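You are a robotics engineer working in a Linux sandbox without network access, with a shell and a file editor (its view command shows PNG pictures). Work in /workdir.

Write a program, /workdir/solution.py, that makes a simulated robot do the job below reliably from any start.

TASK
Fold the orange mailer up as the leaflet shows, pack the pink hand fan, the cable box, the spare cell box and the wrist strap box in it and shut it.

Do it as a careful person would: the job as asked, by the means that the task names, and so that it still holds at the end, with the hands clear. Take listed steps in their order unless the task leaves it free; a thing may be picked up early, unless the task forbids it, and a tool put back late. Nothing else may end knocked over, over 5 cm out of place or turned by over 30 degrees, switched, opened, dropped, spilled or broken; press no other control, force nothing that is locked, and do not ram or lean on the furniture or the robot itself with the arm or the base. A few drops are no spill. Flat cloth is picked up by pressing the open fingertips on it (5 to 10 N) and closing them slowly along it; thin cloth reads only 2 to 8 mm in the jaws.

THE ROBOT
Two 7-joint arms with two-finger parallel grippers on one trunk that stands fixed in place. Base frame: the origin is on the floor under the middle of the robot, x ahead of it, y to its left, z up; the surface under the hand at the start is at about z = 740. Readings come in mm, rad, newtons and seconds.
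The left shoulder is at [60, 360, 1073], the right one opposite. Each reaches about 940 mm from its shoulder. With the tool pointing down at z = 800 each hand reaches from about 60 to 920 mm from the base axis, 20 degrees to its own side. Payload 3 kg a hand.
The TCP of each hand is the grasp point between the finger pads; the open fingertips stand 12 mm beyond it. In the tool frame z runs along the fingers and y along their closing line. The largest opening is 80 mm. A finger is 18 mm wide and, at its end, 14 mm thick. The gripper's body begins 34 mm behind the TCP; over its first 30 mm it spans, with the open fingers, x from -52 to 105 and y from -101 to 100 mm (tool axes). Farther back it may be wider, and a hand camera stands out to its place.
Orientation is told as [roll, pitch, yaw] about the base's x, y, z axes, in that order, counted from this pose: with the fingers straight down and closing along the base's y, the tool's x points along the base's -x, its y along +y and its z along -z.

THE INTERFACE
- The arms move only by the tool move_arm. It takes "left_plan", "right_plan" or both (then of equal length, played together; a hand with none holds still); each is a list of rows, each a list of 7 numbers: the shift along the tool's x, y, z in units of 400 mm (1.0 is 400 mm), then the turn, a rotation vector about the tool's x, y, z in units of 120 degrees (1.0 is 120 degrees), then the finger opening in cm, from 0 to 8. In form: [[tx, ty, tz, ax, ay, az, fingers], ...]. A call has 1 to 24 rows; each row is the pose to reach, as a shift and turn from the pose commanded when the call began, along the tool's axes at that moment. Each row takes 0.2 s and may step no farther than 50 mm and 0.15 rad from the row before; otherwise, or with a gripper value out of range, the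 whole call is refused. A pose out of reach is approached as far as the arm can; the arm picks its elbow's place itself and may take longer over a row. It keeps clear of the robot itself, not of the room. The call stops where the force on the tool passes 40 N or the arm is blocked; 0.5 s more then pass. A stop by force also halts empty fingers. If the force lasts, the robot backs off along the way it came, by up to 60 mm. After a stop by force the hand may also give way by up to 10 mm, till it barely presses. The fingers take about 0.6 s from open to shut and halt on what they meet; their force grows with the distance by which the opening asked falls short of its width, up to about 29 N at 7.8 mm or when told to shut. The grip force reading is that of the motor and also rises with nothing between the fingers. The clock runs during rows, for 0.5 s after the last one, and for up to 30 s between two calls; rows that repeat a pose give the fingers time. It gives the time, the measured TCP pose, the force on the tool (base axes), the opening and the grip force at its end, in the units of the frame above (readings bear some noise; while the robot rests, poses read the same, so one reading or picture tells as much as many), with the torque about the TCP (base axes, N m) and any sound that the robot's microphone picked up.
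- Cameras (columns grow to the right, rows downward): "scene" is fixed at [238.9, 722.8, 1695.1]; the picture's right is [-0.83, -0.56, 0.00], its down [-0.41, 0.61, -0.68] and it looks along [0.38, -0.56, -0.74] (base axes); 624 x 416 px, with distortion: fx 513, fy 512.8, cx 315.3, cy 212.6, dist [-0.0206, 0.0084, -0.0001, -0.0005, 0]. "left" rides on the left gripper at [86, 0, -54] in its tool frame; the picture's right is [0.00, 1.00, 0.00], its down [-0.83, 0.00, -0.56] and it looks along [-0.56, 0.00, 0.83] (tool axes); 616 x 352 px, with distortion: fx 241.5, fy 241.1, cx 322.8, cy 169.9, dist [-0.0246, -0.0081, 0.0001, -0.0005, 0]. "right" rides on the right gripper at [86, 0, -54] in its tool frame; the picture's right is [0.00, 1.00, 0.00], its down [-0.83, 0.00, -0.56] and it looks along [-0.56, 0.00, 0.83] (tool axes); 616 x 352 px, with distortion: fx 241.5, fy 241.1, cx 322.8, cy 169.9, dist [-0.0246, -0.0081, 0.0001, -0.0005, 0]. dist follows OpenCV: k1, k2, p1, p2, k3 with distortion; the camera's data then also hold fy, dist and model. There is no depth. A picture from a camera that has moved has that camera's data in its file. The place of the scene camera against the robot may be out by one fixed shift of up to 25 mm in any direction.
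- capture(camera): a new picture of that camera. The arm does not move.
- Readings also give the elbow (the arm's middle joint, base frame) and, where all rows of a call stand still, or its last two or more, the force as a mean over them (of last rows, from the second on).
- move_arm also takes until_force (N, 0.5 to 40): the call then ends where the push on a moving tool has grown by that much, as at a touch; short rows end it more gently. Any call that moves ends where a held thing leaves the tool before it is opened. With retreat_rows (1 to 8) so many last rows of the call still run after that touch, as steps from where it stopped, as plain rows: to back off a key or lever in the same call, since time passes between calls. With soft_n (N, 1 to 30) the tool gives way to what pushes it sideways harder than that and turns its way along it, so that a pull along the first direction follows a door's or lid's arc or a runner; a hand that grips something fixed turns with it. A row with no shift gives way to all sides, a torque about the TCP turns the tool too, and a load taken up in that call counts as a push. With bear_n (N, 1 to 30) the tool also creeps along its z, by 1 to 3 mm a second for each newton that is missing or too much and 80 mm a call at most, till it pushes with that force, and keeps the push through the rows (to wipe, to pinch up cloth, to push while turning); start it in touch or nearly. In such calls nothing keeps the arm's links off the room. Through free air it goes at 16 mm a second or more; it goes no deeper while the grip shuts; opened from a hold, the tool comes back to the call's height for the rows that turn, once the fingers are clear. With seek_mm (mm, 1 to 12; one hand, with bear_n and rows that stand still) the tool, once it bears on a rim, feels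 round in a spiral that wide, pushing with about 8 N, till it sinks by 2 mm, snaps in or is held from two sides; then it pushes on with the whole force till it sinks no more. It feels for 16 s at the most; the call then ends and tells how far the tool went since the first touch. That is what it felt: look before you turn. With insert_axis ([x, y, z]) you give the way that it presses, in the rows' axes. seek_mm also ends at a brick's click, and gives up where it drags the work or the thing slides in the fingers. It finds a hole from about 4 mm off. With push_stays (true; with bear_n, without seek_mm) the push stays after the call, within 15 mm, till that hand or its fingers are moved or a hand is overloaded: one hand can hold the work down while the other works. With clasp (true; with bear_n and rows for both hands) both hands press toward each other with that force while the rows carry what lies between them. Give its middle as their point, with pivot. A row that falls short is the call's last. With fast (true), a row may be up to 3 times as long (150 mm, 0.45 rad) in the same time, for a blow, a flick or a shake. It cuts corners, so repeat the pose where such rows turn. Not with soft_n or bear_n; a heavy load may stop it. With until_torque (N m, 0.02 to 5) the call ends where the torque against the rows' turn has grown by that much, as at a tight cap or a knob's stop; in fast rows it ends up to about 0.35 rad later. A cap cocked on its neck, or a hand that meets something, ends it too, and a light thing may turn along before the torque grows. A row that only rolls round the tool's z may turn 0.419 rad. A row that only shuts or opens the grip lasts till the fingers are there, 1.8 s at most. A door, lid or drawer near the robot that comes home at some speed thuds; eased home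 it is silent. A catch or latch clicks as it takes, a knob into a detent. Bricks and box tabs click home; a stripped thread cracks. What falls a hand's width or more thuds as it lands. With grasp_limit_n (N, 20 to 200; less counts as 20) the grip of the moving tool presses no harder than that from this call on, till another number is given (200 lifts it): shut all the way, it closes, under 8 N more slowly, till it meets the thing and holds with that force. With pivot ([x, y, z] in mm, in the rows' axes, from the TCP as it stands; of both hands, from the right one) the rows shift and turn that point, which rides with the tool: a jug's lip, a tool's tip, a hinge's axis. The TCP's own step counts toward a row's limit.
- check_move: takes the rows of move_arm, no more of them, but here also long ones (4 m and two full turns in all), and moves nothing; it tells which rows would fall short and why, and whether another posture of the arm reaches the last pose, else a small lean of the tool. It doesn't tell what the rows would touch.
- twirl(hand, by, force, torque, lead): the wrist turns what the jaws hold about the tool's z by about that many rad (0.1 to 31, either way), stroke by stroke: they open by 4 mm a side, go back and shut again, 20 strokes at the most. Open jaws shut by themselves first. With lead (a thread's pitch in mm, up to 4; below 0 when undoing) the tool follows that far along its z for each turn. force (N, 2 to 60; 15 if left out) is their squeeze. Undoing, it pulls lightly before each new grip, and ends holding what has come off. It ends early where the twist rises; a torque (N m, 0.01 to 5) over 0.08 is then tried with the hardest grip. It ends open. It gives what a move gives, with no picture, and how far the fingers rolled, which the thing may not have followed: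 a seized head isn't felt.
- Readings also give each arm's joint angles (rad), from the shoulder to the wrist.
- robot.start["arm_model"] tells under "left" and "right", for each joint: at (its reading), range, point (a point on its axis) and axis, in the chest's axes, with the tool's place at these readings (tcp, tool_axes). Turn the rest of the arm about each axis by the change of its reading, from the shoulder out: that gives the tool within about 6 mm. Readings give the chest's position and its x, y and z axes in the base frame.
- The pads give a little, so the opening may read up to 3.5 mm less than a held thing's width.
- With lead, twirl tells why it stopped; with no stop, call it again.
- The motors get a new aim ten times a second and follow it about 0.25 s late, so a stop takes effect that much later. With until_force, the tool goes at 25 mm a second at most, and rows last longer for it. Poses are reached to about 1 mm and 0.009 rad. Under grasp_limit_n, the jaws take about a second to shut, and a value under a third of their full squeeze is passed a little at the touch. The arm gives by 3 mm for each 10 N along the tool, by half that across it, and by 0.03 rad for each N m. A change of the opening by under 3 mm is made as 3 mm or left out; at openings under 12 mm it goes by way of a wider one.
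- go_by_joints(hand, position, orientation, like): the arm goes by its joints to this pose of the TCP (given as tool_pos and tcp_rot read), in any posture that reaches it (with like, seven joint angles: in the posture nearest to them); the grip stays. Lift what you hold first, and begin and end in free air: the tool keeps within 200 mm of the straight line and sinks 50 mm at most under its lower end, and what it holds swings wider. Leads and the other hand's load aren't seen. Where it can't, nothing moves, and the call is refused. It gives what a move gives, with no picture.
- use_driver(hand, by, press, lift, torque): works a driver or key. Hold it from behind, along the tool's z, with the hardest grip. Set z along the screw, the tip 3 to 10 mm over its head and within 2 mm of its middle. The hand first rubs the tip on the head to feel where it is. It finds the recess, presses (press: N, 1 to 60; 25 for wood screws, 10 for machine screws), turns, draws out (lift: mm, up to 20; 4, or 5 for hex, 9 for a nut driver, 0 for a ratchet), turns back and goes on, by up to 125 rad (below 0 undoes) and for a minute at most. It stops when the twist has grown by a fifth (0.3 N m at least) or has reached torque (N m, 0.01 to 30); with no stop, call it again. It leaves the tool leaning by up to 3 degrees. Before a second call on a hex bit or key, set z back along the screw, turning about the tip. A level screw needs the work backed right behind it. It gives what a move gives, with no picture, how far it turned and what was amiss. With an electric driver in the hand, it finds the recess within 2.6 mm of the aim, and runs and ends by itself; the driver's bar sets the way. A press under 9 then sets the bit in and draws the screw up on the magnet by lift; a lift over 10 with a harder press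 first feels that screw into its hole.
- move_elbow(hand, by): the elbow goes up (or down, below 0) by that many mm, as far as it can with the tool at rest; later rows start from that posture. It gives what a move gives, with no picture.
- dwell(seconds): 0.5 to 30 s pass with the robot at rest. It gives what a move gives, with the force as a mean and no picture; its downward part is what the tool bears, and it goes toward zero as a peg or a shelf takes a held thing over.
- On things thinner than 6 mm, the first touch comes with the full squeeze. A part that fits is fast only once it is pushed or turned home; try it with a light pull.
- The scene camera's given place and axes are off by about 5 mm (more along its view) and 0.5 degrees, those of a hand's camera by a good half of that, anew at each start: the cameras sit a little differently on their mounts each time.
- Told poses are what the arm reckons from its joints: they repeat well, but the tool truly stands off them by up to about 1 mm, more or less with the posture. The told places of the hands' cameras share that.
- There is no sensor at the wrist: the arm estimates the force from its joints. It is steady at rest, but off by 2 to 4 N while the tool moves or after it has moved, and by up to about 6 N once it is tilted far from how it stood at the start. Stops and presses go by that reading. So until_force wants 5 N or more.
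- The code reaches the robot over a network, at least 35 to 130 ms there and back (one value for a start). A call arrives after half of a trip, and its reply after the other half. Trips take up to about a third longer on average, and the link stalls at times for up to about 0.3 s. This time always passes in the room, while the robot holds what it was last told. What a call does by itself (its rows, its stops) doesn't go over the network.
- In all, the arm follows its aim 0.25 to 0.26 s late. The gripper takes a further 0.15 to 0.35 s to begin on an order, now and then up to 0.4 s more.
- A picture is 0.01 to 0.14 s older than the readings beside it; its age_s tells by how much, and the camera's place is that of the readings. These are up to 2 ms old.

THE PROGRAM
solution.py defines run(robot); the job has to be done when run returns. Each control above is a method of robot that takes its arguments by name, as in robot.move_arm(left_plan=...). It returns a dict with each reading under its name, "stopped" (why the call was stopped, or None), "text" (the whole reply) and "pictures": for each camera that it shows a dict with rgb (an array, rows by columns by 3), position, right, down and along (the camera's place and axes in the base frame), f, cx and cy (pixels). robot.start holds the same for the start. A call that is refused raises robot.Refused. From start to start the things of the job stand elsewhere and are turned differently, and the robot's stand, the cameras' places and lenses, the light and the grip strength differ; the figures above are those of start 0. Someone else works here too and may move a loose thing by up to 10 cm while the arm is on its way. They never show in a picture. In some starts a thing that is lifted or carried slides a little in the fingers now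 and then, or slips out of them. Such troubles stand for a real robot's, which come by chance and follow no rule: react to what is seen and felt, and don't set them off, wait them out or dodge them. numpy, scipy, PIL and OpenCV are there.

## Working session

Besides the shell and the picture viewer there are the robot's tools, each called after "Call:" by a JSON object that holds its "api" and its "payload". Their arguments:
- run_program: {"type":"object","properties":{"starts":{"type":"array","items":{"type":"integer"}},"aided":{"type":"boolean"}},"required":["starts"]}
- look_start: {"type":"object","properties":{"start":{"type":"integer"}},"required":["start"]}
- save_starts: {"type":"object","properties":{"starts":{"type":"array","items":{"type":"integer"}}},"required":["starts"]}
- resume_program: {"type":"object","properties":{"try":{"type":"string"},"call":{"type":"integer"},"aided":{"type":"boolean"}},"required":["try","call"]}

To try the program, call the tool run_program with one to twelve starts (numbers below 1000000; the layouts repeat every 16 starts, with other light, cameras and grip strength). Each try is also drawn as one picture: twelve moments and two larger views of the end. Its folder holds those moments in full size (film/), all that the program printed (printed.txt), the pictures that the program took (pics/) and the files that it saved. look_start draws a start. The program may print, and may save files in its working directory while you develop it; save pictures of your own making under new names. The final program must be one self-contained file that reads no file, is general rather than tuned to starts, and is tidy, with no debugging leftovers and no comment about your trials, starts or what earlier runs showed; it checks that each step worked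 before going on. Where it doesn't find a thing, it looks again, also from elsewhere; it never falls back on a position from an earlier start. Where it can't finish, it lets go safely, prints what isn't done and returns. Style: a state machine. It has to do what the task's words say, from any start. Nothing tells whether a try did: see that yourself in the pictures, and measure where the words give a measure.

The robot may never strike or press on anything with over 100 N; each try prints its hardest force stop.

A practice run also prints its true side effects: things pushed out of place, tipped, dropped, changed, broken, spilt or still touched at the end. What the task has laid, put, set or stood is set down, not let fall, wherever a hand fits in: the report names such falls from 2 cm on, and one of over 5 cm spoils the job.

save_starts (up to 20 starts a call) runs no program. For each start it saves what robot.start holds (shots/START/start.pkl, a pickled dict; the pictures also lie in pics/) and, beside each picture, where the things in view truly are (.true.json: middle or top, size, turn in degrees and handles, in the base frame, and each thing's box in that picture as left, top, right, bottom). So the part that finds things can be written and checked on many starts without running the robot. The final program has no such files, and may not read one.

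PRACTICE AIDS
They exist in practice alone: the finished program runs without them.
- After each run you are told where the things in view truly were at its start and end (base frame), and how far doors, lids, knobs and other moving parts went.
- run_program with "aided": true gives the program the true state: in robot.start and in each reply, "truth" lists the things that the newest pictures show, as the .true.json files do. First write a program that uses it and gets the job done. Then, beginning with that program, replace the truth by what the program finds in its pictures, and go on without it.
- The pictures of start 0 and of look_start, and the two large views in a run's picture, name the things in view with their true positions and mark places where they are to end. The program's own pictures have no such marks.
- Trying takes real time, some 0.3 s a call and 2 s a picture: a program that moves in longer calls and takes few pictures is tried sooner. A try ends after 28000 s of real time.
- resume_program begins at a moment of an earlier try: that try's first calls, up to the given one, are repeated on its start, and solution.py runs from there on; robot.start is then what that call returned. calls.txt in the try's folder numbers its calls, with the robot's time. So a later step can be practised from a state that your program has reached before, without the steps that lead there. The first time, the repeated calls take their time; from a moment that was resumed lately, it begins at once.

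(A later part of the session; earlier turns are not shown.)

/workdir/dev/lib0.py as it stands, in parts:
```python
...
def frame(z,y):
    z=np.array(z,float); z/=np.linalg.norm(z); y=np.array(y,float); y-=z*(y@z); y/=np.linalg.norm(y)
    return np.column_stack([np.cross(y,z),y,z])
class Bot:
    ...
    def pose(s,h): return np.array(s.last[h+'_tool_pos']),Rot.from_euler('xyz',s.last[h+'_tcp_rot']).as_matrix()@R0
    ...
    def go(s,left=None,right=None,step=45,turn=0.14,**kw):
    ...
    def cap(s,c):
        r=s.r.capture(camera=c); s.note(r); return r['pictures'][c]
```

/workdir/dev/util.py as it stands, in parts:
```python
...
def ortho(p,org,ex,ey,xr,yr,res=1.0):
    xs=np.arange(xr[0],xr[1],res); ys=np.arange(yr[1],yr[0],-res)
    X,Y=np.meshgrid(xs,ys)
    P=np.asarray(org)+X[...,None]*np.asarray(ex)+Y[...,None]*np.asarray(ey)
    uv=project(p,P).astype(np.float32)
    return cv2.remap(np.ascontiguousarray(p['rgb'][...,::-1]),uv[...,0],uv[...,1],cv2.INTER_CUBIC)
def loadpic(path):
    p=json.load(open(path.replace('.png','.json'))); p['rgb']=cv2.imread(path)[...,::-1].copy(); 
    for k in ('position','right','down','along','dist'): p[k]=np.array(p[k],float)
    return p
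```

```bash
cd /workdir && ls runs/002_start0 runs/002_start0/*/; head -c 3500 runs/002_start0/printed.txt; cat runs/002_start0/calls.txt | cut -c1-200; cat > dev/mont.py <<'EOF'
import sys,cv2,glob,numpy as np
# usage: mont.py cols scale files...
cols=int(sys.argv[1]); sc=float(sys.argv[2]); fs=sys.argv[3:]
ims=[]
for f in fs:
    im=cv2.imread(f); im=cv2.resize(im,None,fx=sc,fy=sc,interpolation=cv2.INTER_CUBIC if sc>1 else cv2.INTER_AREA)
    cv2.putText(im,f.split('/')[-1][:-4],(3,14),0,0.5,(0,255,255),1); ims.append(im)
H=max(i.shape[0] for i in ims); W=max(i.shape[1] for i in ims)
rows=(len(ims)+cols-1)//cols
M=np.zeros((rows*H,cols*W,3),np.uint8)
for k,im in enumerate(ims): M[k//cols*H:k//cols*H+im.shape[0],k%cols*W:k%cols*W+im.shape[1]]=im
cv2.imwrite('/workdir/v/m.png',M)
EOF
python3 dev/mont.py 3 1 runs/002_start0/pics/*.png
```

```text
runs/002_start0:
calls.txt
film
film.png
pics
printed.txt
solution.py

runs/002_start0/film/:
00_0s.png
01_0s.png
02_5s.png
03_5s.png
04_11s.png
05_11s.png
06_16s.png
07_16s.png
08_19s.png
09_19s.png
10_21s.png
11_21s.png

runs/002_start0/pics/:
000_left.json
000_left.png
000_right.json
000_right.png
000_scene.json
000_scene.png
002_left.json
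002_left.png
006_left.json
006_left.png
008_left.json
008_left.png
010_left.json
010_left.png
013_left.json
013_left.png
015_left.json
015_left.png
016_scene.json
016_scene.png
018_left.json
018_left.png
019_scene.json
019_scene.png
021_left.json
021_left.png
/workdir/runs/002_start0 ['.link', 'solution.py', 'printed.txt', 'pics'] solution.py
dict_keys(['stopped', 'text', 'clock', 'left_tool_pos', 'left_tcp_rot', 'left_contact_force', 'left_torque', 'left_grip_width', 'left_grasp_force', 'left_joint angles', 'left_elbow', 'right_tool_pos', 'right_tcp_rot', 'right_contact_force', 'right_torque', 'right_grip_width', 'right_grasp_force', 'right_joint angles', 'right_elbow', 'chest position', 'chest axes', 'truth', 'pictures', 'arm_model']) <class 'list'>
1.4163103103637695 clock: 2.8
left_tool_pos: [679.5, 379.2, 900.6]
left_tcp_rot: [0.0, -0.519, -0.001]
left_contact_force: [-1.3, -0.9, 1.3]
left_torque: [0.06, -0.18, 0.2]
left_grip_width: 80.1
left_grasp_force: 0.1
left_joint angles: [-0.087, 0.365, 0.058, 2.293, 0.021, -0.035, -0.061]
left_elbow: [250.0, 372.2, 1339.1]
right_tool_pos: [552.8, -346.6, 1073.4]
right_tcp_rot: [0.0, -0.002, 0.0]
right_contact_force: [-0.7, -0.3, 0.4]
right_torque: [0.07, -0.02, -0.03]
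right_grip_width: 80.1
right_grasp_force: 0.1
right_joint angles: [0.021, -0.162, 0.005, 2.25, 0.002, 1.054, 0.026]
right_elbow: [90.1, -358.9, 1398.2]
left joints allow a turn about the tool's z of: [4.538, -2.967]
chest position: [-0.2, -0.3, 1073.0]
chest axes: [[1.0, 0.0001, 0.0002], [-0.0001, 1.0, 0.0002], [-0.0002, -0.0002, 1.0]] dict_keys(['stopped', 'text', 'clock', 'left_tool_pos', 'left_tcp_rot', 'left_contact_force', 'left_torque', 'left_grip_width', 'left_grasp_force', 'left_joint angles', 'left_elbow', 'right_tool_pos', 'right_tcp_rot', 'right_contact_force', 'right_torque', 'right_grip_width', 'right_grasp_force', 'right_joint angles', 'right_elbow', "left joints allow a turn about the tool's z of", 'chest position', 'chest axes', 'truth', 'pictures']) dict_keys([]) [{'name': 'orange mailer', 'centre': [472.0, -23.0, 741.0], 'size': [226.0, 138.0, 3.0], 'yaw': -72.0, 'tilt': 0, 'foot_top_z': [740.0, 743.0]}, {'name': 'pink hand fan', 'centre': [521.0, 294.0, 765.0], 'size': [173.0, 55.0, 56.0], 'yaw': -18.0, 'tilt': 4, 'foot_top_z': [731.0, 798.0]}, {'name': 'orange mailer inside', 'top': [476.0, -22.0, 743.0], 'size': [182.0, 111.0], 'yaw': -72.0}, {'name': 'cable box', 'centre': [686.0, -324.0, 750.0], 'size': [60.0, 36.0, 20.0], 'yaw': 23.0, 'tilt': 0, 'foot_top_z': [740.0, 760.0]}, {'name': 'spare cell box', 'centre': [523.0, -380.0, 752.0], 'size': [70.0, 24.0, 24.0], 'yaw': 20.0, 'tilt': 0, 'foot_top_z': [740.0, 764.0]}, {'name': 'wrist strap box', 'centre': [377.0, -296.0, 749.0], 'size': [50.0, 34.0, 18.0], 'yaw': 16.0, 'tilt': 0, 'foot_top_z': [740.0, 758.0]}, {'name': 'mailer leaflet', 'centre': [906.0, 418.0, 873.0], 'size': [420.0, 193.0, 265.0], 'yaw': -96.0, 'tilt': 0, 'foot_top_z': [740.0, 1005.0]}, {'name': 'orange mailer left lid wing', 'centre':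 [632.0, 168.0, 741.0], 'handles': [[636.0, 200.0, 741.0]], 'moves': 'turns', 'axis': [0.95, 0.32, 0.0], 'pivot': [639.0, 140.0, 741.0], 'now': 0.0, 'shut_open': [90.0, 0.0]}, {'name': 'blue cell', 'centre': [663.0, 626.0, 776.0], 'size': [18.0, 18.0, 65.0], 'yaw': -93.0, 'tilt': 0, 'foot_top_z': [744.0, 809.0]}, {'name': 'orange mailer left back ear', 'centre': [527.0, 144.0, 741.0], 'handles': [[516.0, 167.0, 741.0]], 'moves': 'turns', 'axis': [0.95, 0.32, 0.0], 'pivot': [539.0, 115.0, 741.0], 'now': 0.0, 'shut_open': [90.0, 0.0]}, {'name': 'orange bush', 'centre': [520.0, 626.0, 748.0], 'size': [16.0, 14.0, 8.0], 'yaw': -91.0, 'tilt': 0, 'foot_top_z': [744.0, 752.0]}, {'name': 'blue cell', 'centre': [663.0,1 2.8 s move_arm
2 2.9 s capture
3 5.1 s move_arm
4 6.5 s move_arm
5 6.6 s capture
6 8.2 s move_arm
7 8.3 s capture
8 9.9 s move_arm
9 10.0 s capture
10 11.4 s move_arm
11 11.5 s capture
12 15.6 s move_arm
13 15.7 s capture
14 15.8 s capture
15 18.8 s move_arm
16 18.9 s capture
17 19.0 s capture
18 20.4 s move_arm
19 20.5 s capture
```

View /workdir/v/m.png

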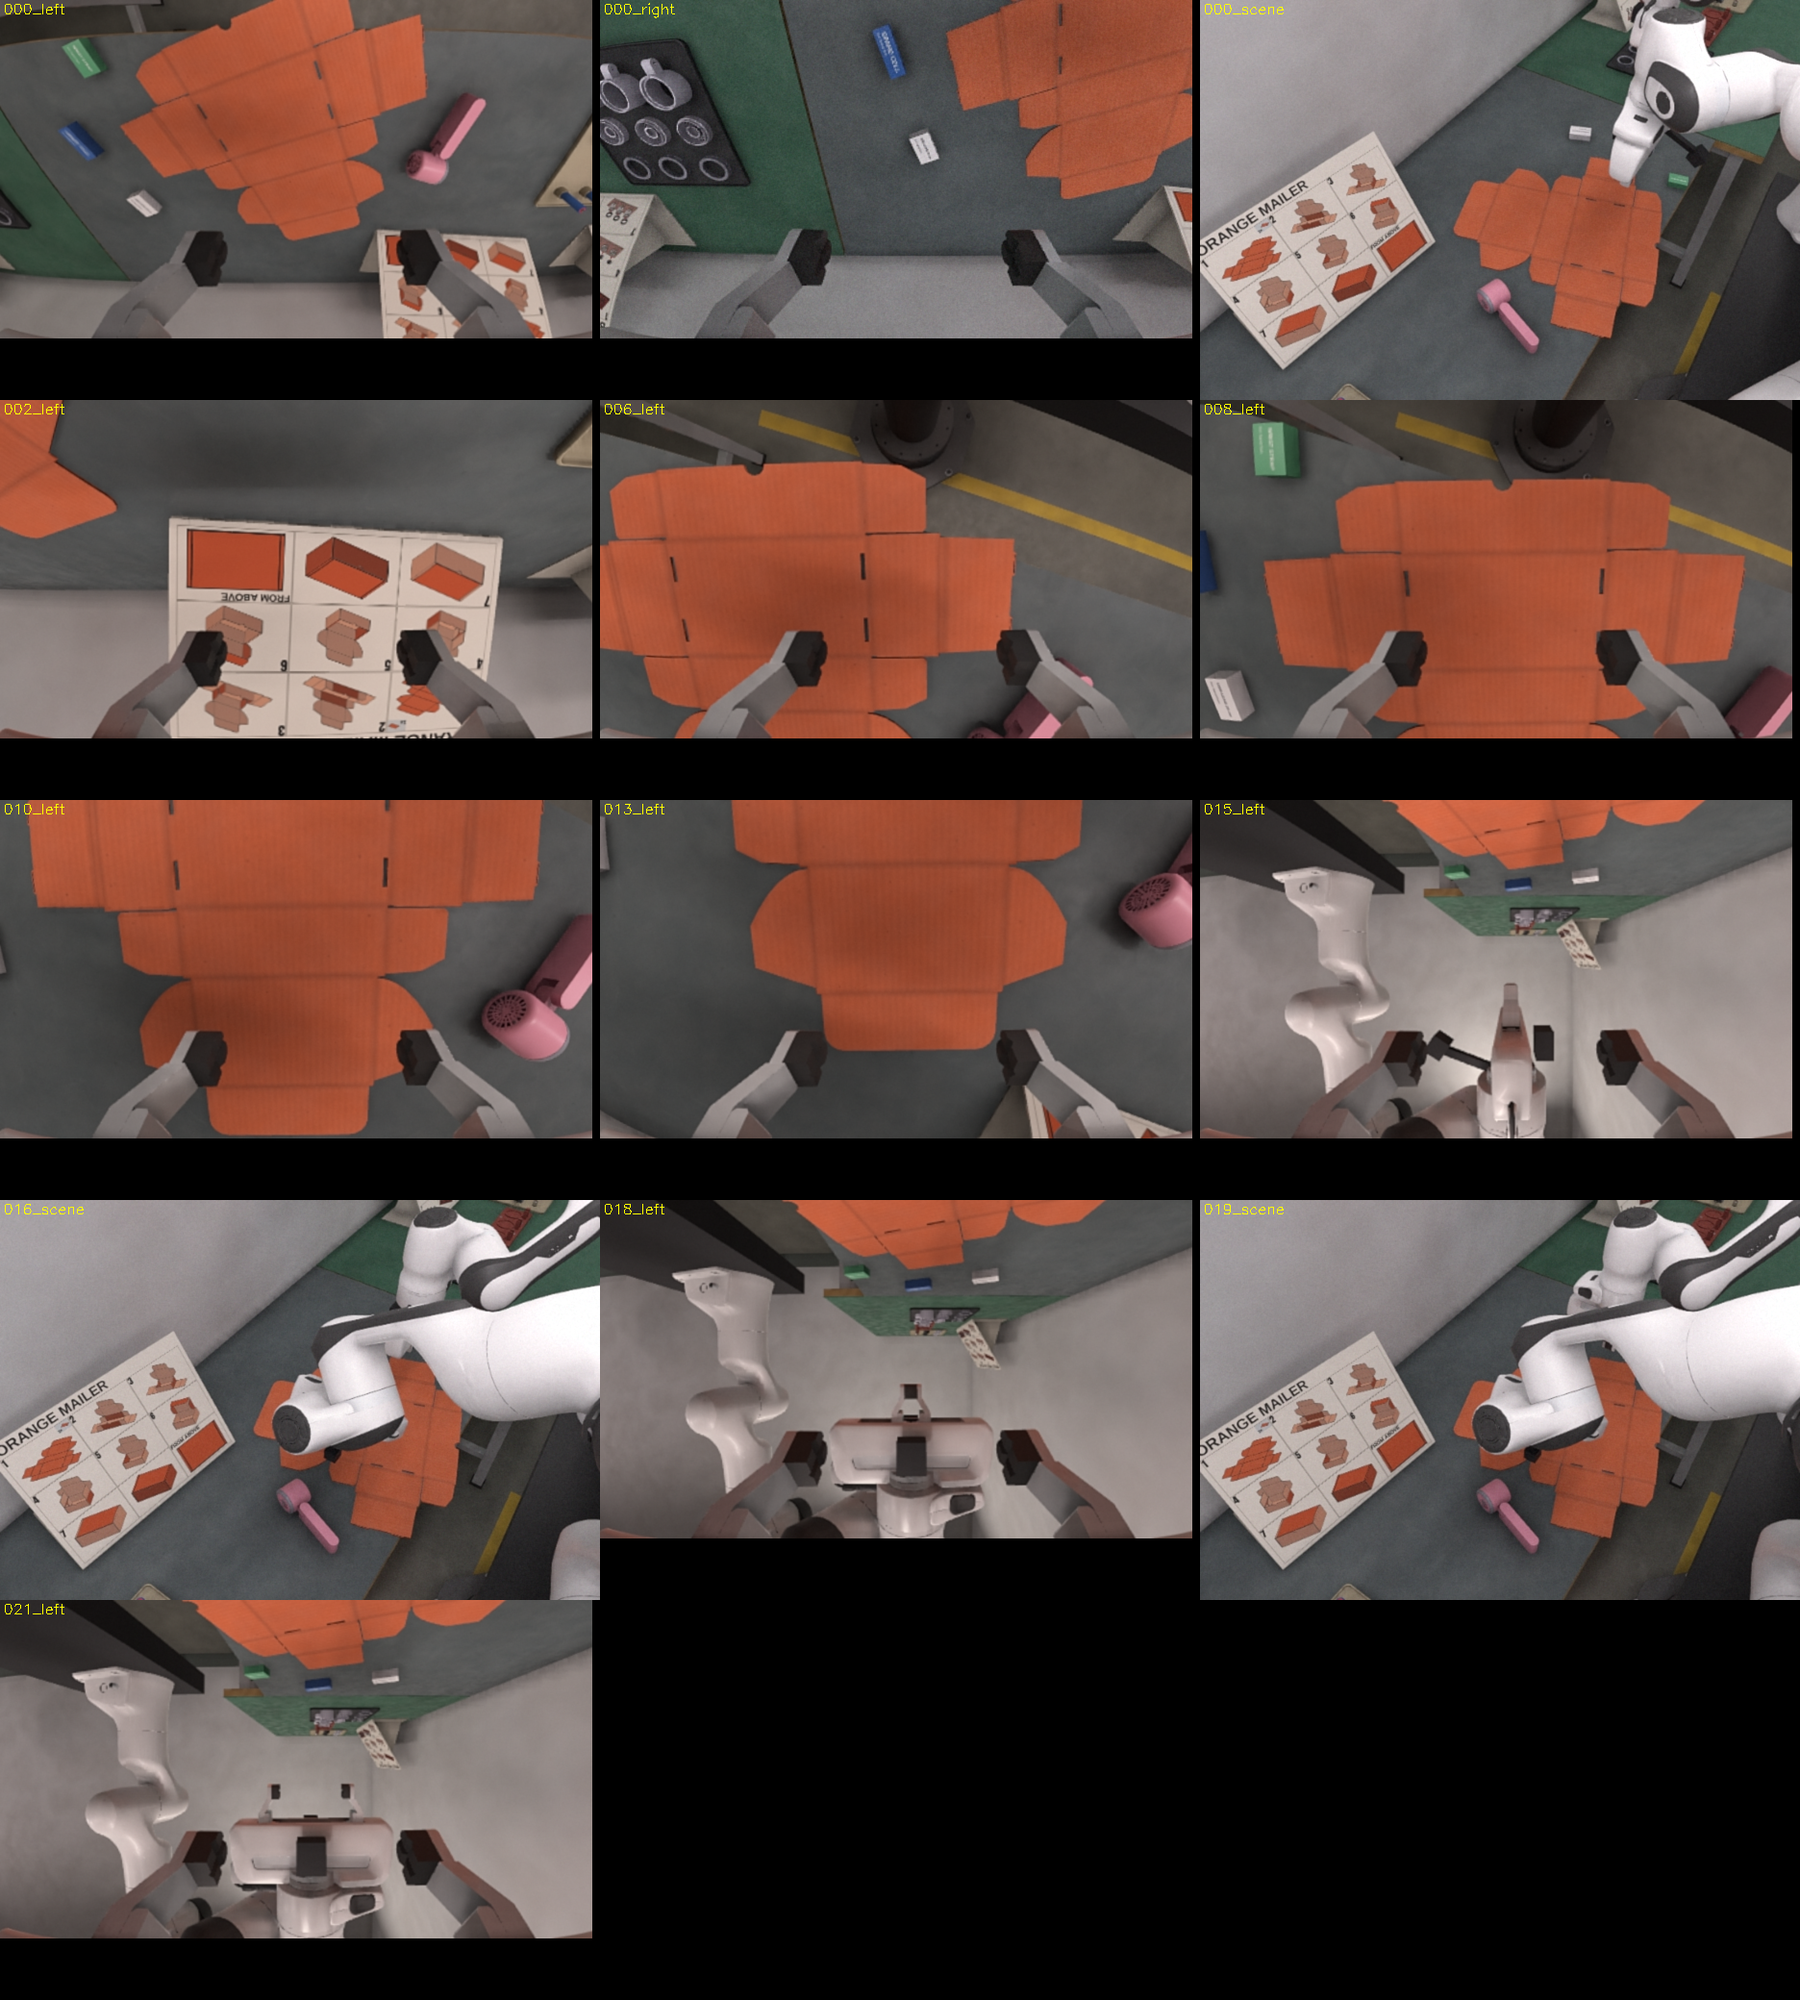

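```bash
cd /workdir/dev && python3 -c "
from util import *
a=np.radians(-71.6); ex=np.array([np.cos(a),np.sin(a),0]); ey=np.array([-np.sin(a),np.cos(a),0])
org=[472.3,-23.2,743]
res=0.5
D='../runs/002_start0/pics/'
o1=ortho(loadpic(D+'006_left.png'),org,ex,ey,(-290,30),(-160,20),res)
o2=ortho(loadpic(D+'010_left.png'),org,ex,ey,(-290,30),(20,150),res)
o3=ortho(loadpic(D+'013_left.png'),org,ex,ey,(-290,30),(150,360),res)
o=np.vstack([o3,o2,o1])
def grid(o,xr,yr,res,st=20):
    g=o.copy()
    for x in range(-400,400,st):
        u=int((x-xr[0])/res); cv2.line(g,(u,0),(u,3000),(255,255,0),1); cv2.putText(o,str(x),(u,10),0,0.35,(0,255,255),1)
    for y in range(-400,400,st):
        v=int((yr[1]-y)/res); cv2.line(g,(0,v),(3000,v),(255,255,0),1); cv2.putText(o,str(y),(0,v),0,0.35,(0,255,255),1)
    return cv2.addWeighted(o,0.8,g,0.2,0)
o=grid(o,(-290,30),(-160,360),res)
g1=grid(ortho(loadpic(D+'015_left.png'),[499.6,-49.6,999.7],[-1,0,0],[0,0,1],(-120,120),(-20,160),0.35),(-120,120),(-20,160),0.35)
g2=grid(ortho(loadpic(D+'018_left.png'),[499.6,-49.6,999.7],[-1,0,0],[0,0,1],(-120,120),(-20,160),0.35),(-120,120),(-20,160),0.35)
g=np.vstack([g1,g2]); g=np.vstack([g,np.zeros((o.shape[0]-g.shape[0],g.shape[1],3),np.uint8)])
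cv2.imwrite('../v/o.png',np.hstack([o,g]))
"

```

```text
(no output)
```

View /workdir/v/o.png

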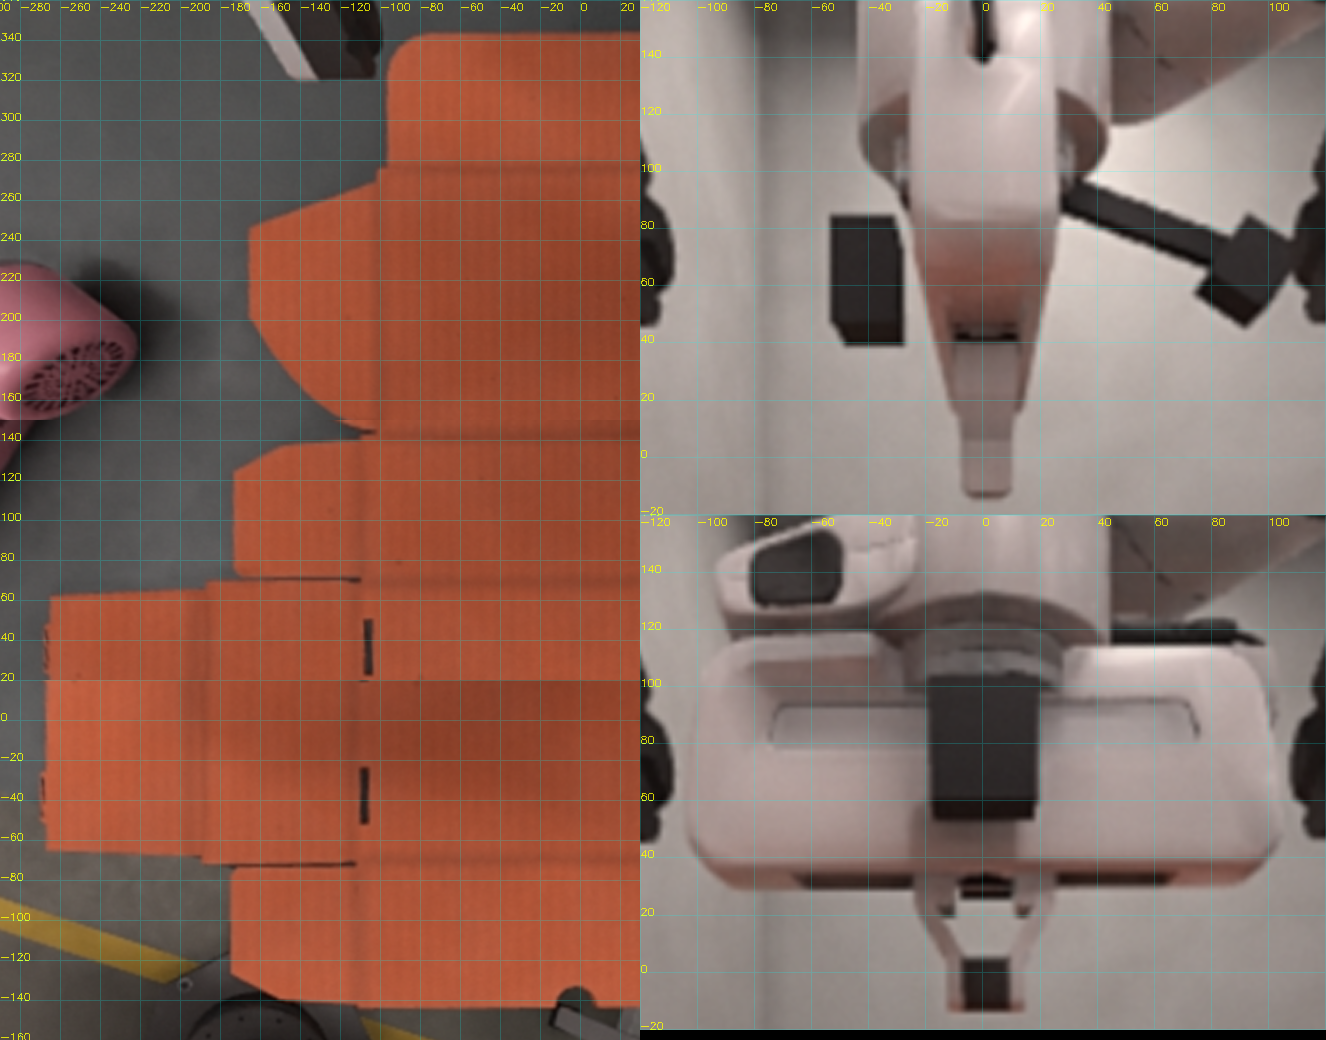

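```bash
cd /workdir
cat >> dev/lib0.py <<'EOF'
SH={'left ':'L','right ':'R','outer wall':'out','inner wall':'in','wall top':'top','front ear':'fe','back ear':'be','front wall':'F','back wall':'B','lid wing':'w','tuck flap':'tuck','orange mailer ':''}
def short(n):
    for a,b in SH.items(): n=n.replace(a,b)
    return n
def rep(b,tag=''):
    r=b.last; s=f"{tag} "
    for h in('left','right'): s+=f"{h[0]}:{np.round(b.M.inv(r[h+'_tool_pos']),1).tolist()} F{np.round(b.M.R.T@r[h+'_contact_force'],1).tolist()} "
    for t in r.get('truth',[]):
        if t['name']=='orange mailer': s+=f"M{[int(v) for v in t['centre']]},{t['yaw']:.0f},t{t['tilt']} "
    s+=' '.join(sorted(f"{short(t['name'])}={t['now']:.0f}" for t in r.get('truth',[]) if 'now' in t and abs(t['now'])>0.7))
    for l in r['text'].split('\n'):
        if 'sound' in l.lower() or 'click' in l: s+=' '+l
    print(s.replace(', ',','))
class Frame:
    def __init__(s,x,y,yaw,z=740):
        s.o=np.array([x,y,z],float); s.yaw=yaw; s.R=Rot.from_euler('z',yaw,degrees=True).as_matrix()
    def p(s,*v): return s.o+s.R@np.array(v,float).ravel()
    def inv(s,p): return s.R.T@(np.array(p)-s.o)
    def f(s,z,y): return s.R@frame(z,y)
def sd(a): return np.sin(np.radians(a))
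def cd(a): return np.cos(np.radians(a))
EOF
cat > solution.py <<'EOF'
import sys
sys.path.insert(0,'/workdir/dev')
from lib0 import *
def run(robot):
    b=Bot(robot); m=b.T['orange mailer']; M=b.M=Frame(*m['centre'][:2],m['yaw'])
    RL=M.f([0.3,-0.45,-0.85],[-1,0,0]); RR=M.f([0,0,-1],[-1,0,0])
    b.go(left=(M.p(-95,45,60),RL,0),right=(M.p(90,-165,40),RR,0)); rep(b)
    r=b.go(left=(M.p(-95,45,0),),until_force=8); rep(b); print(r['text'])
    b.go(right=(M.p(90,-165,0),),until_force=5); rep(b)
    z=M.inv(b.pose('right')[0])[2]
    b.go(right=(M.p(90,-165,z+0.5),)); rep(b)
    b.go(right=(M.p(90,-165,z+1),)); rep(b)
    for y in (-156,-154,-153,-152,-151):
        b.go(right=(M.p(90,y,z+1),)); rep(b)
    for a in (3,6,10,15,20,30):
        b.go(right=(M.p(90,-69-73*cd(a)-9,z+1+73*sd(a)),)); rep(b,a)
    b.cap('scene'); b.cap('right')
EOF
```

```text
(no output)
```

Call:
{"api": "run_program", "payload": {"starts": [1], "aided": true}}

```text
start 1: the program ran to its end; ended at 19 s after 18 calls; force stops 1, the hardest at 40 N; side effects: sample box is still touched; picture: runs/003_start1/film.png
truly, at the start (base frame, mm): orange mailer middle [543.0, -7.0, 741.0], turned -86.0 degrees; pink hand fan middle [473.0, 368.0, 765.0], turned 31.0 degrees; orange mailer inside top [547.0, -7.0, 743.0], turned -86.0 degrees; cable box middle [439.0, -328.0, 750.0], turned -8.0 degrees; spare cell box middle [602.0, -362.0, 752.0], turned 18.0 degrees; wrist strap box middle [810.0, -205.0, 749.0], turned 50.0 degrees; orange mailer left outer wall middle [534.0, 144.0, 741.0], turned to 0.0 degrees (shut 90.0, open 0.0); orange mailer left back ear middle [639.0, 141.0, 741.0], turned to 0.0 degrees (shut 90.0, open 0.0); orange mailer left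 wall top middle [531.0, 185.0, 741.0], turned to 0.0 degrees (shut 90.0, open 0.0); orange mailer left inner wall middle [529.0, 225.0, 741.0], turned to 0.0 degrees (shut 90.0, open 0.0); orange mailer left front ear middle [429.0, 128.0, 741.0], turned to -0.0 degrees (shut 90.0, open 0.0); orange mailer left lid wing middle [747.0, 136.0, 741.0], turned to 0.0 degrees (shut 90.0, open 0.0); orange mailer back wall middle [649.0, 0.0, 741.0], turned to -0.0 degrees (shut 90.0, open 0.0); orange mailer front wall middle [437.0, -13.0, 741.0], turned to 0.0 degrees (shut 90.0, open 0.0); orange mailer lid middle [754.0, 6.0, 741.0], turned to -0.0 degrees (shut 90.0, open 0.0); orange mailer right inner wall middle [557.0, -239.0, 741.0], turned to 0.0 degrees (shut 90.0, open 0.0)
truly, at the end (base frame, mm): orange mailer middle [544.0, -7.0, 741.0], turned -86.0 degrees; pink hand fan middle [473.0, 368.0, 765.0], turned 31.0 degrees; orange mailer inside top [548.0, -7.0, 743.0], turned -86.0 degrees; cable box middle [439.0, -328.0, 750.0], turned -8.0 degrees; spare cell box middle [602.0, -362.0, 752.0], turned 18.0 degrees; wrist strap box middle [810.0, -205.0, 749.0], turned 50.0 degrees; orange mailer left outer wall middle [534.0, 144.0, 742.0], turned to 0.0 degrees (shut 90.0, open 0.0); orange mailer left back ear middle [639.0, 141.0, 742.0], turned to 0.0 degrees (shut 90.0, open 0.0); orange mailer right front ear middle [450.0, -156.0, 742.0], turned to 0.0 degrees (shut 90.0, open 0.0); orange mailer front wall middle [438.0, -15.0, 742.0], turned to 0.1 degrees (shut 90.0, open 0.0); orange mailer left wall top middle [531.0, 184.0, 742.0], turned to -0.0 degrees (shut 90.0, open 0.0); orange mailer back wall middle [651.0, 1.0, 741.0], turned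 to -0.0 degrees (shut 90.0, open 0.0); orange mailer left inner wall middle [528.0, 224.0, 742.0], turned to -0.0 degrees (shut 90.0, open 0.0); orange mailer left front ear middle [429.0, 126.0, 742.0], turned to 0.0 degrees (shut 90.0, open 0.0); orange mailer right outer wall middle [555.0, -158.0, 741.0], turned to -0.0 degrees (shut 90.0, open 0.0); orange mailer left lid wing middle [747.0, 138.0, 742.0], turned to 0.0 degrees (shut 90.0, open 0.0)
truly, parts that move: orange mailer left outer wall turns from 90 (shut) to 0 (open) degrees: 0 at the start, 0 to 0 on the way, 0 at the end; orange mailer left back ear turns from 90 (shut) to 0 (open) degrees: 0 at the start, 0 to 0 on the way, 0 at the end; orange mailer left wall top turns from 90 (shut) to 0 (open) degrees: 0 at the start, 0 to 0 on the way, -0 at the end; orange mailer left inner wall turns from 90 (shut) to 0 (open) degrees: 0 at the start, 0 to 0 on the way, -0 at the end; orange mailer left front ear turns from 90 (shut) to 0 (open) degrees: -0 at the start, -0 to -0 on the way, 0 at the end; orange mailer left lid wing turns from 90 (shut) to 0 (open) degrees: 0 at the start, 0 to 0 on the way, 0 at the end; orange mailer back wall turns from 90 (shut) to 0 (open) degrees: -0 at the start, -0 to -0 on the way, -0 at the end; orange mailer front wall turns from 90 (shut) to 0 (open) degrees: 0 at the start, 0 to 0.1 on the way, 0.1 at the end
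6] M[543,-7,741],-86,t0 
clock: 5.9
left_tool_pos: [581.0, 90.3, 760.3]
left_tcp_rot: [-0.304, 0.485, 0.074]
left_contact_force: [-0.6, 0.2, 3.5]
left_torque: [0.1, -0.01, 0.23]
left_grip_width: 0.0
left_grasp_force: 26.7
left_joint angles: [0.18, 0.78, 0.197, 1.778, 0.412, 0.953, 0.19]
left_elbow: [331.8, 294.0, 1240.8]
right_tool_pos: [383.9, -108.9, 780.5]
right_tcp_rot: [0.0, -0.002, 0.066]
right_contact_force: [-0.5, 0.6, -0.6]
right_torque: [0.04, 0.12, -0.16]
right_grip_width: 0.0
right_grasp_force: 26.3
right_joint angles: [0.414, 0.309, 0.18, 2.655, -0.298, 0.19, 0.813]
right_elbow: [213.1, -277.1, 1349.0]
left joints allow a turn about the tool's z of: [4.538, -2.094]
chest position: [-0.2, -0.2, 1073.1]
chest axes: [[1.0, 0.0, 0.0001], [0.0, 1.0, 0.0], [-0.0001, 0.0, 1.0]]
stopped in row 2 (left hand): the force on the tool changed by as much as was asked; the commanded pose now lies on the row's line, as far along as the tool got
STOPPED stopped in row 1 (right hand): the force on the tool passed its limit at 40 N (the readings are from after the stop); the commanded pose is now the measured one
 l:[-94.4,44.7,20.4] F[-0.1,-0.2,2.1] r:[90.8,-165.3,12.4] F[-1.1,-0.2,0.1] M[543,-7,741],-86,t0 
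 l:[-94.4,44.7,20.6] F[-0.3,-0.6,2.0] r:[89.6,-164.9,12.4] F[-1.4,-0.6,1.5] M[543,-7,741],-86,t0 
 l:[-94.4,44.7,20.6] F[-0.0,-0.5,1.9] r:[90.3,-165.0,13.4] F[-0.4,-0.8,0.3] M[543,-7,741],-86,t0 
 l:[-94.4,44.7,20.6] F[-0.4,-0.9,2.1] r:[90.1,-156.6,13.4] F[0.4,-0.8,-0.4] M[543,-7,741],-86,t0 
 l:[-94.4,44.7,20.6] F[-0.2,-0.7,1.9] r:[90.1,-153.8,13.6] F[-0.5,0.2,-0.3] M[543,-7,742],-86,t0 
 l:[-94.4,44.7,20.6] F[-0.1,-0.3,1.7] r:[89.8,-153.2,13.6] F[-0.1,-0.6,0.3] M[543,-7,742],-86,t0 
 l:[-94.5,44.9,20.6] F[-0.4,0.1,1.8] r:[90.3,-152.0,13.6] F[-0.6,0.0,0.5] M[544,-7,742],-86,t0 
 l:[-94.5,44.9,20.6] F[-0.5,0.6,1.6] r:[90.1,-151.5,13.6] F[-0.4,-0.4,-0.6] M[544,-7,742],-86,t0 
3 l:[-94.5,44.9,20.6] F[-0.4,0.7,1.7] r:[89.8,-151.3,16.7] F[-0.2,0.8,-0.6] M[544,-7,741],-86,t0 
6 l:[-94.5,44.9,20.6] F[-0.5,0.2,1.9] r:[90.0,-150.8,21.0] F[-1.3,0.9,-0.5] M[544,-7,741],-86,t0 
10 l:[-94.5,44.9,20.6] F[-0.4,0.9,1.5] r:[89.7,-150.0,26.0] F[-1.1,0.1,-0.4] M[544,-7,741],-86,t0 
15 l:[-94.5,44.9,20.6] F[-0.2,0.5,1.8] r:[89.9,-148.7,32.2] F[-0.7,0.4,-0.9] M[544,-7,741],-86,t0 
20 l:[-94.5,44.8,20.6] F[-0.5,1.0,1.4] r:[90.4,-146.9,38.8] F[-0.5,-0.2,0.2] M[544,-7,741],-86,t0 
30 l:[-94.5,44.8,20.6] F[-0.6,0.3,1.6] r:[90.3,-141.5,49.6] F[-0.2,-1.1,-0.4] M[544,-7,741],-86,t0
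```

```bash
cd /workdir && cat > solution.py <<'EOF'
import sys
sys.path.insert(0,'/workdir/dev')
from lib0 import *
def run(robot):
    b=Bot(robot); m=b.T['orange mailer']; M=b.M=Frame(*m['centre'][:2],m['yaw'])
    RL=M.f([0.3,-0.45,-0.85],[-1,0,0]); RR=M.f([0,0,-1],[-1,0,0])
    b.go(left=(M.p(-95,45,30),RL,0),right=(M.p(30,-165,20),RR,0))
    b.go(left=[(M.p(-95,45,z),) for z in (24,22,20,18,16,15)],right=[(M.p(30,-165,z),) for z in (16,15,14,13,12.5,12.5)]); rep(b)
    z=12.5
    for y in (-154,-152,-151):
        b.go(right=(M.p(30,y,z),)); rep(b)
    for a in (3,6,10,15,20,30):
        b.go(right=(M.p(30,-69-73*cd(a)-9,z+73*sd(a)),)); rep(b,a)
    b.cap('scene'); b.cap('right')
EOF
```

```text
(no output)
```

Call:
{"api": "run_program", "payload": {"starts": [1], "aided": true}}

```text
start 1: the program ran to its end; ended at 14 s after 13 calls; force stops 0; side effects: sample box is still touched; picture: runs/004_start1/film.png
truly, at the start (base frame, mm): orange mailer middle [543.0, -7.0, 741.0], turned -86.0 degrees; pink hand fan middle [473.0, 368.0, 765.0], turned 31.0 degrees; orange mailer inside top [547.0, -7.0, 743.0], turned -86.0 degrees; cable box middle [439.0, -328.0, 750.0], turned -8.0 degrees; spare cell box middle [602.0, -362.0, 752.0], turned 18.0 degrees; wrist strap box middle [810.0, -205.0, 749.0], turned 50.0 degrees; orange mailer left outer wall middle [534.0, 144.0, 741.0], turned to 0.0 degrees (shut 90.0, open 0.0); orange mailer left back ear middle [639.0, 141.0, 741.0], turned to 0.0 degrees (shut 90.0, open 0.0); orange mailer left wall top middle [531.0, 185.0, 741.0], turned to 0.0 degrees (shut 90.0, open 0.0); orange mailer left inner wall middle [529.0, 225.0, 741.0], turned to 0.0 degrees (shut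 90.0, open 0.0); orange mailer left front ear middle [429.0, 128.0, 741.0], turned to -0.0 degrees (shut 90.0, open 0.0); orange mailer left lid wing middle [747.0, 136.0, 741.0], turned to 0.0 degrees (shut 90.0, open 0.0); orange mailer back wall middle [649.0, 0.0, 741.0], turned to -0.0 degrees (shut 90.0, open 0.0); orange mailer front wall middle [437.0, -13.0, 741.0], turned to 0.0 degrees (shut 90.0, open 0.0); orange mailer lid middle [754.0, 6.0, 741.0], turned to -0.0 degrees (shut 90.0, open 0.0); orange mailer right inner wall middle [557.0, -239.0, 741.0], turned to 0.0 degrees (shut 90.0, open 0.0)
truly, at the end (base frame, mm): orange mailer middle [544.0, -7.0, 741.0], turned -86.0 degrees; pink hand fan middle [473.0, 368.0, 765.0], turned 31.0 degrees; orange mailer inside top [548.0, -7.0, 743.0], turned -86.0 degrees; cable box middle [439.0, -328.0, 750.0], turned -8.0 degrees; spare cell box middle [602.0, -362.0, 752.0], turned 18.0 degrees; wrist strap box middle [810.0, -205.0, 749.0], turned 50.0 degrees; orange mailer front wall middle [438.0, -15.0, 742.0], turned to 0.3 degrees (shut 90.0, open 0.0); orange mailer left outer wall middle [534.0, 143.0, 742.0], turned to 0.0 degrees (shut 90.0, open 0.0); orange mailer left back ear middle [639.0, 141.0, 742.0], turned to 0.0 degrees (shut 90.0, open 0.0); orange mailer left wall top middle [531.0, 184.0, 742.0], turned to -0.0 degrees (shut 90.0, open 0.0); orange mailer back wall middle [651.0, 0.0, 741.0], turned to 0.0 degrees (shut 90.0, open 0.0); orange mailer right front ear middle [449.0, -156.0, 742.0], turned to 0.0 degrees (shut 90.0, open 0.0); orange mailer left inner wall middle [528.0, 224.0, 742.0], turned to -0.0 degrees (shut 90.0, open 0.0); orange mailer left front ear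 middle [429.0, 126.0, 742.0], turned to 0.0 degrees (shut 90.0, open 0.0); orange mailer left lid wing middle [747.0, 138.0, 742.0], turned to 0.0 degrees (shut 90.0, open 0.0); orange mailer lid middle [755.0, 8.0, 741.0], turned to 0.0 degrees (shut 90.0, open 0.0)
truly, parts that move: orange mailer left outer wall turns from 90 (shut) to 0 (open) degrees: 0 at the start, 0 to 0 on the way, 0 at the end; orange mailer left back ear turns from 90 (shut) to 0 (open) degrees: 0 at the start, 0 to 0 on the way, 0 at the end; orange mailer left wall top turns from 90 (shut) to 0 (open) degrees: 0 at the start, 0 to 0 on the way, -0 at the end; orange mailer left inner wall turns from 90 (shut) to 0 (open) degrees: 0 at the start, 0 to 0 on the way, -0 at the end; orange mailer left front ear turns from 90 (shut) to 0 (open) degrees: -0 at the start, -0 to -0 on the way, 0 at the end; orange mailer left lid wing turns from 90 (shut) to 0 (open) degrees: 0 at the start, 0 to 0 on the way, 0 at the end; orange mailer back wall turns from 90 (shut) to 0 (open) degrees: -0 at the start, -0 to -0 on the way, 0 at the end; orange mailer front wall turns from 90 (shut) to 0 (open) degrees: 0 at the start, 0 to 0.3 on the way, 0.3 at the end
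 l:[-95.0,45.2,18.7] F[-1.7,-3.1,11.5] r:[31.1,-165.4,12.4] F[0.0,0.0,0.7] M[543,-7,741],-86,t0 
 l:[-95.0,45.2,18.7] F[-1.6,-3.0,11.6] r:[30.6,-154.1,12.7] F[-0.6,-0.2,-0.2] M[543,-7,741],-86,t0 
 l:[-94.9,45.3,18.7] F[-1.7,-2.9,11.4] r:[30.9,-152.7,12.6] F[-0.9,-2.2,0.0] M[543,-7,742],-86,t0 
 l:[-94.9,45.5,18.7] F[-1.4,-2.2,11.2] r:[30.3,-152.1,12.8] F[-0.1,-4.1,0.5] M[544,-7,741],-86,t0 
3 l:[-94.7,45.6,18.7] F[-1.2,-2.0,11.2] r:[30.3,-151.1,16.1] F[-1.0,-1.1,0.7] M[544,-7,741],-86,t0 
6 l:[-94.7,45.6,18.7] F[-1.2,-1.9,11.3] r:[30.0,-151.1,19.4] F[-0.1,-0.1,-1.6] M[544,-7,741],-86,t0 
10 l:[-94.7,45.6,18.7] F[-1.2,-2.0,11.3] r:[30.8,-150.1,25.0] F[-0.3,0.3,-0.9] M[544,-7,741],-86,t0 
15 l:[-94.7,45.6,18.8] F[-1.3,-2.3,11.2] r:[30.8,-148.2,31.4] F[-0.8,1.3,0.1] M[544,-7,741],-86,t0 
20 l:[-94.7,45.6,18.7] F[-1.2,-1.7,11.2] r:[29.8,-146.5,37.7] F[-0.0,0.9,-1.2] M[544,-7,741],-86,t0 
30 l:[-94.7,45.7,18.7] F[-1.1,-1.8,11.3] r:[30.5,-141.6,48.7] F[-0.5,0.3,-1.3] M[544,-7,741],-86,t0
```

```bash
cd /workdir && cat > solution.py <<'EOF'
import sys
sys.path.insert(0,'/workdir/dev')
from lib0 import *
def run(robot):
    b=Bot(robot); m=b.T['orange mailer']; M=b.M=Frame(*m['centre'][:2],m['yaw'])
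    RL=M.f([0.,-0.45,-0.85],[-1,0,0]); RR=M.f([0,0,-1],[-1,0,0])
    b.go(left=(M.p(-30,55,30),RL,80),right=(M.p(-30,-165,20),RR,0))
    b.go(left=[(M.p(-30,55,z),) for z in (21,19,17,15,12,9)],right=[(M.p(-30,-165,z),) for z in (16,15,14,13,12.5,12.3)]); rep(b)
    z=12.3
    for y in (-154,-152,-150,-149):
        b.go(right=(M.p(-30,y,z),)); rep(b)
    for a in (1,2,3,6,10):
        b.go(right=(M.p(-30,-69-71*cd(a)-9,z+73*sd(a)),)); rep(b,a)
    if b.T['orange mailer front wall']['now']<3:
        RR=M.f([0,sd(2.5),-1],[0,-1,0])
        b.go(right=[(M.p(-30,-150,50),),(M.p(-30,-112,30),RR,80)]); rep(b,'B')
        b.go(right=[(M.p(-30,-112,z),) for z in (18,17,16,15,14.6)]); rep(b)
        z=14.6
        for y in (-105,-103,-101,-100):
            b.go(right=(M.p(-30,y,z),)); rep(b)
        for a in (1,2,3,6,10):
            b.go(right=(M.p(-30,-69-71*cd(a)+40,z+73*sd(a)),)); rep(b,a)
    b.cap('scene'); b.cap('right')
EOF
```

```text
(no output)
```

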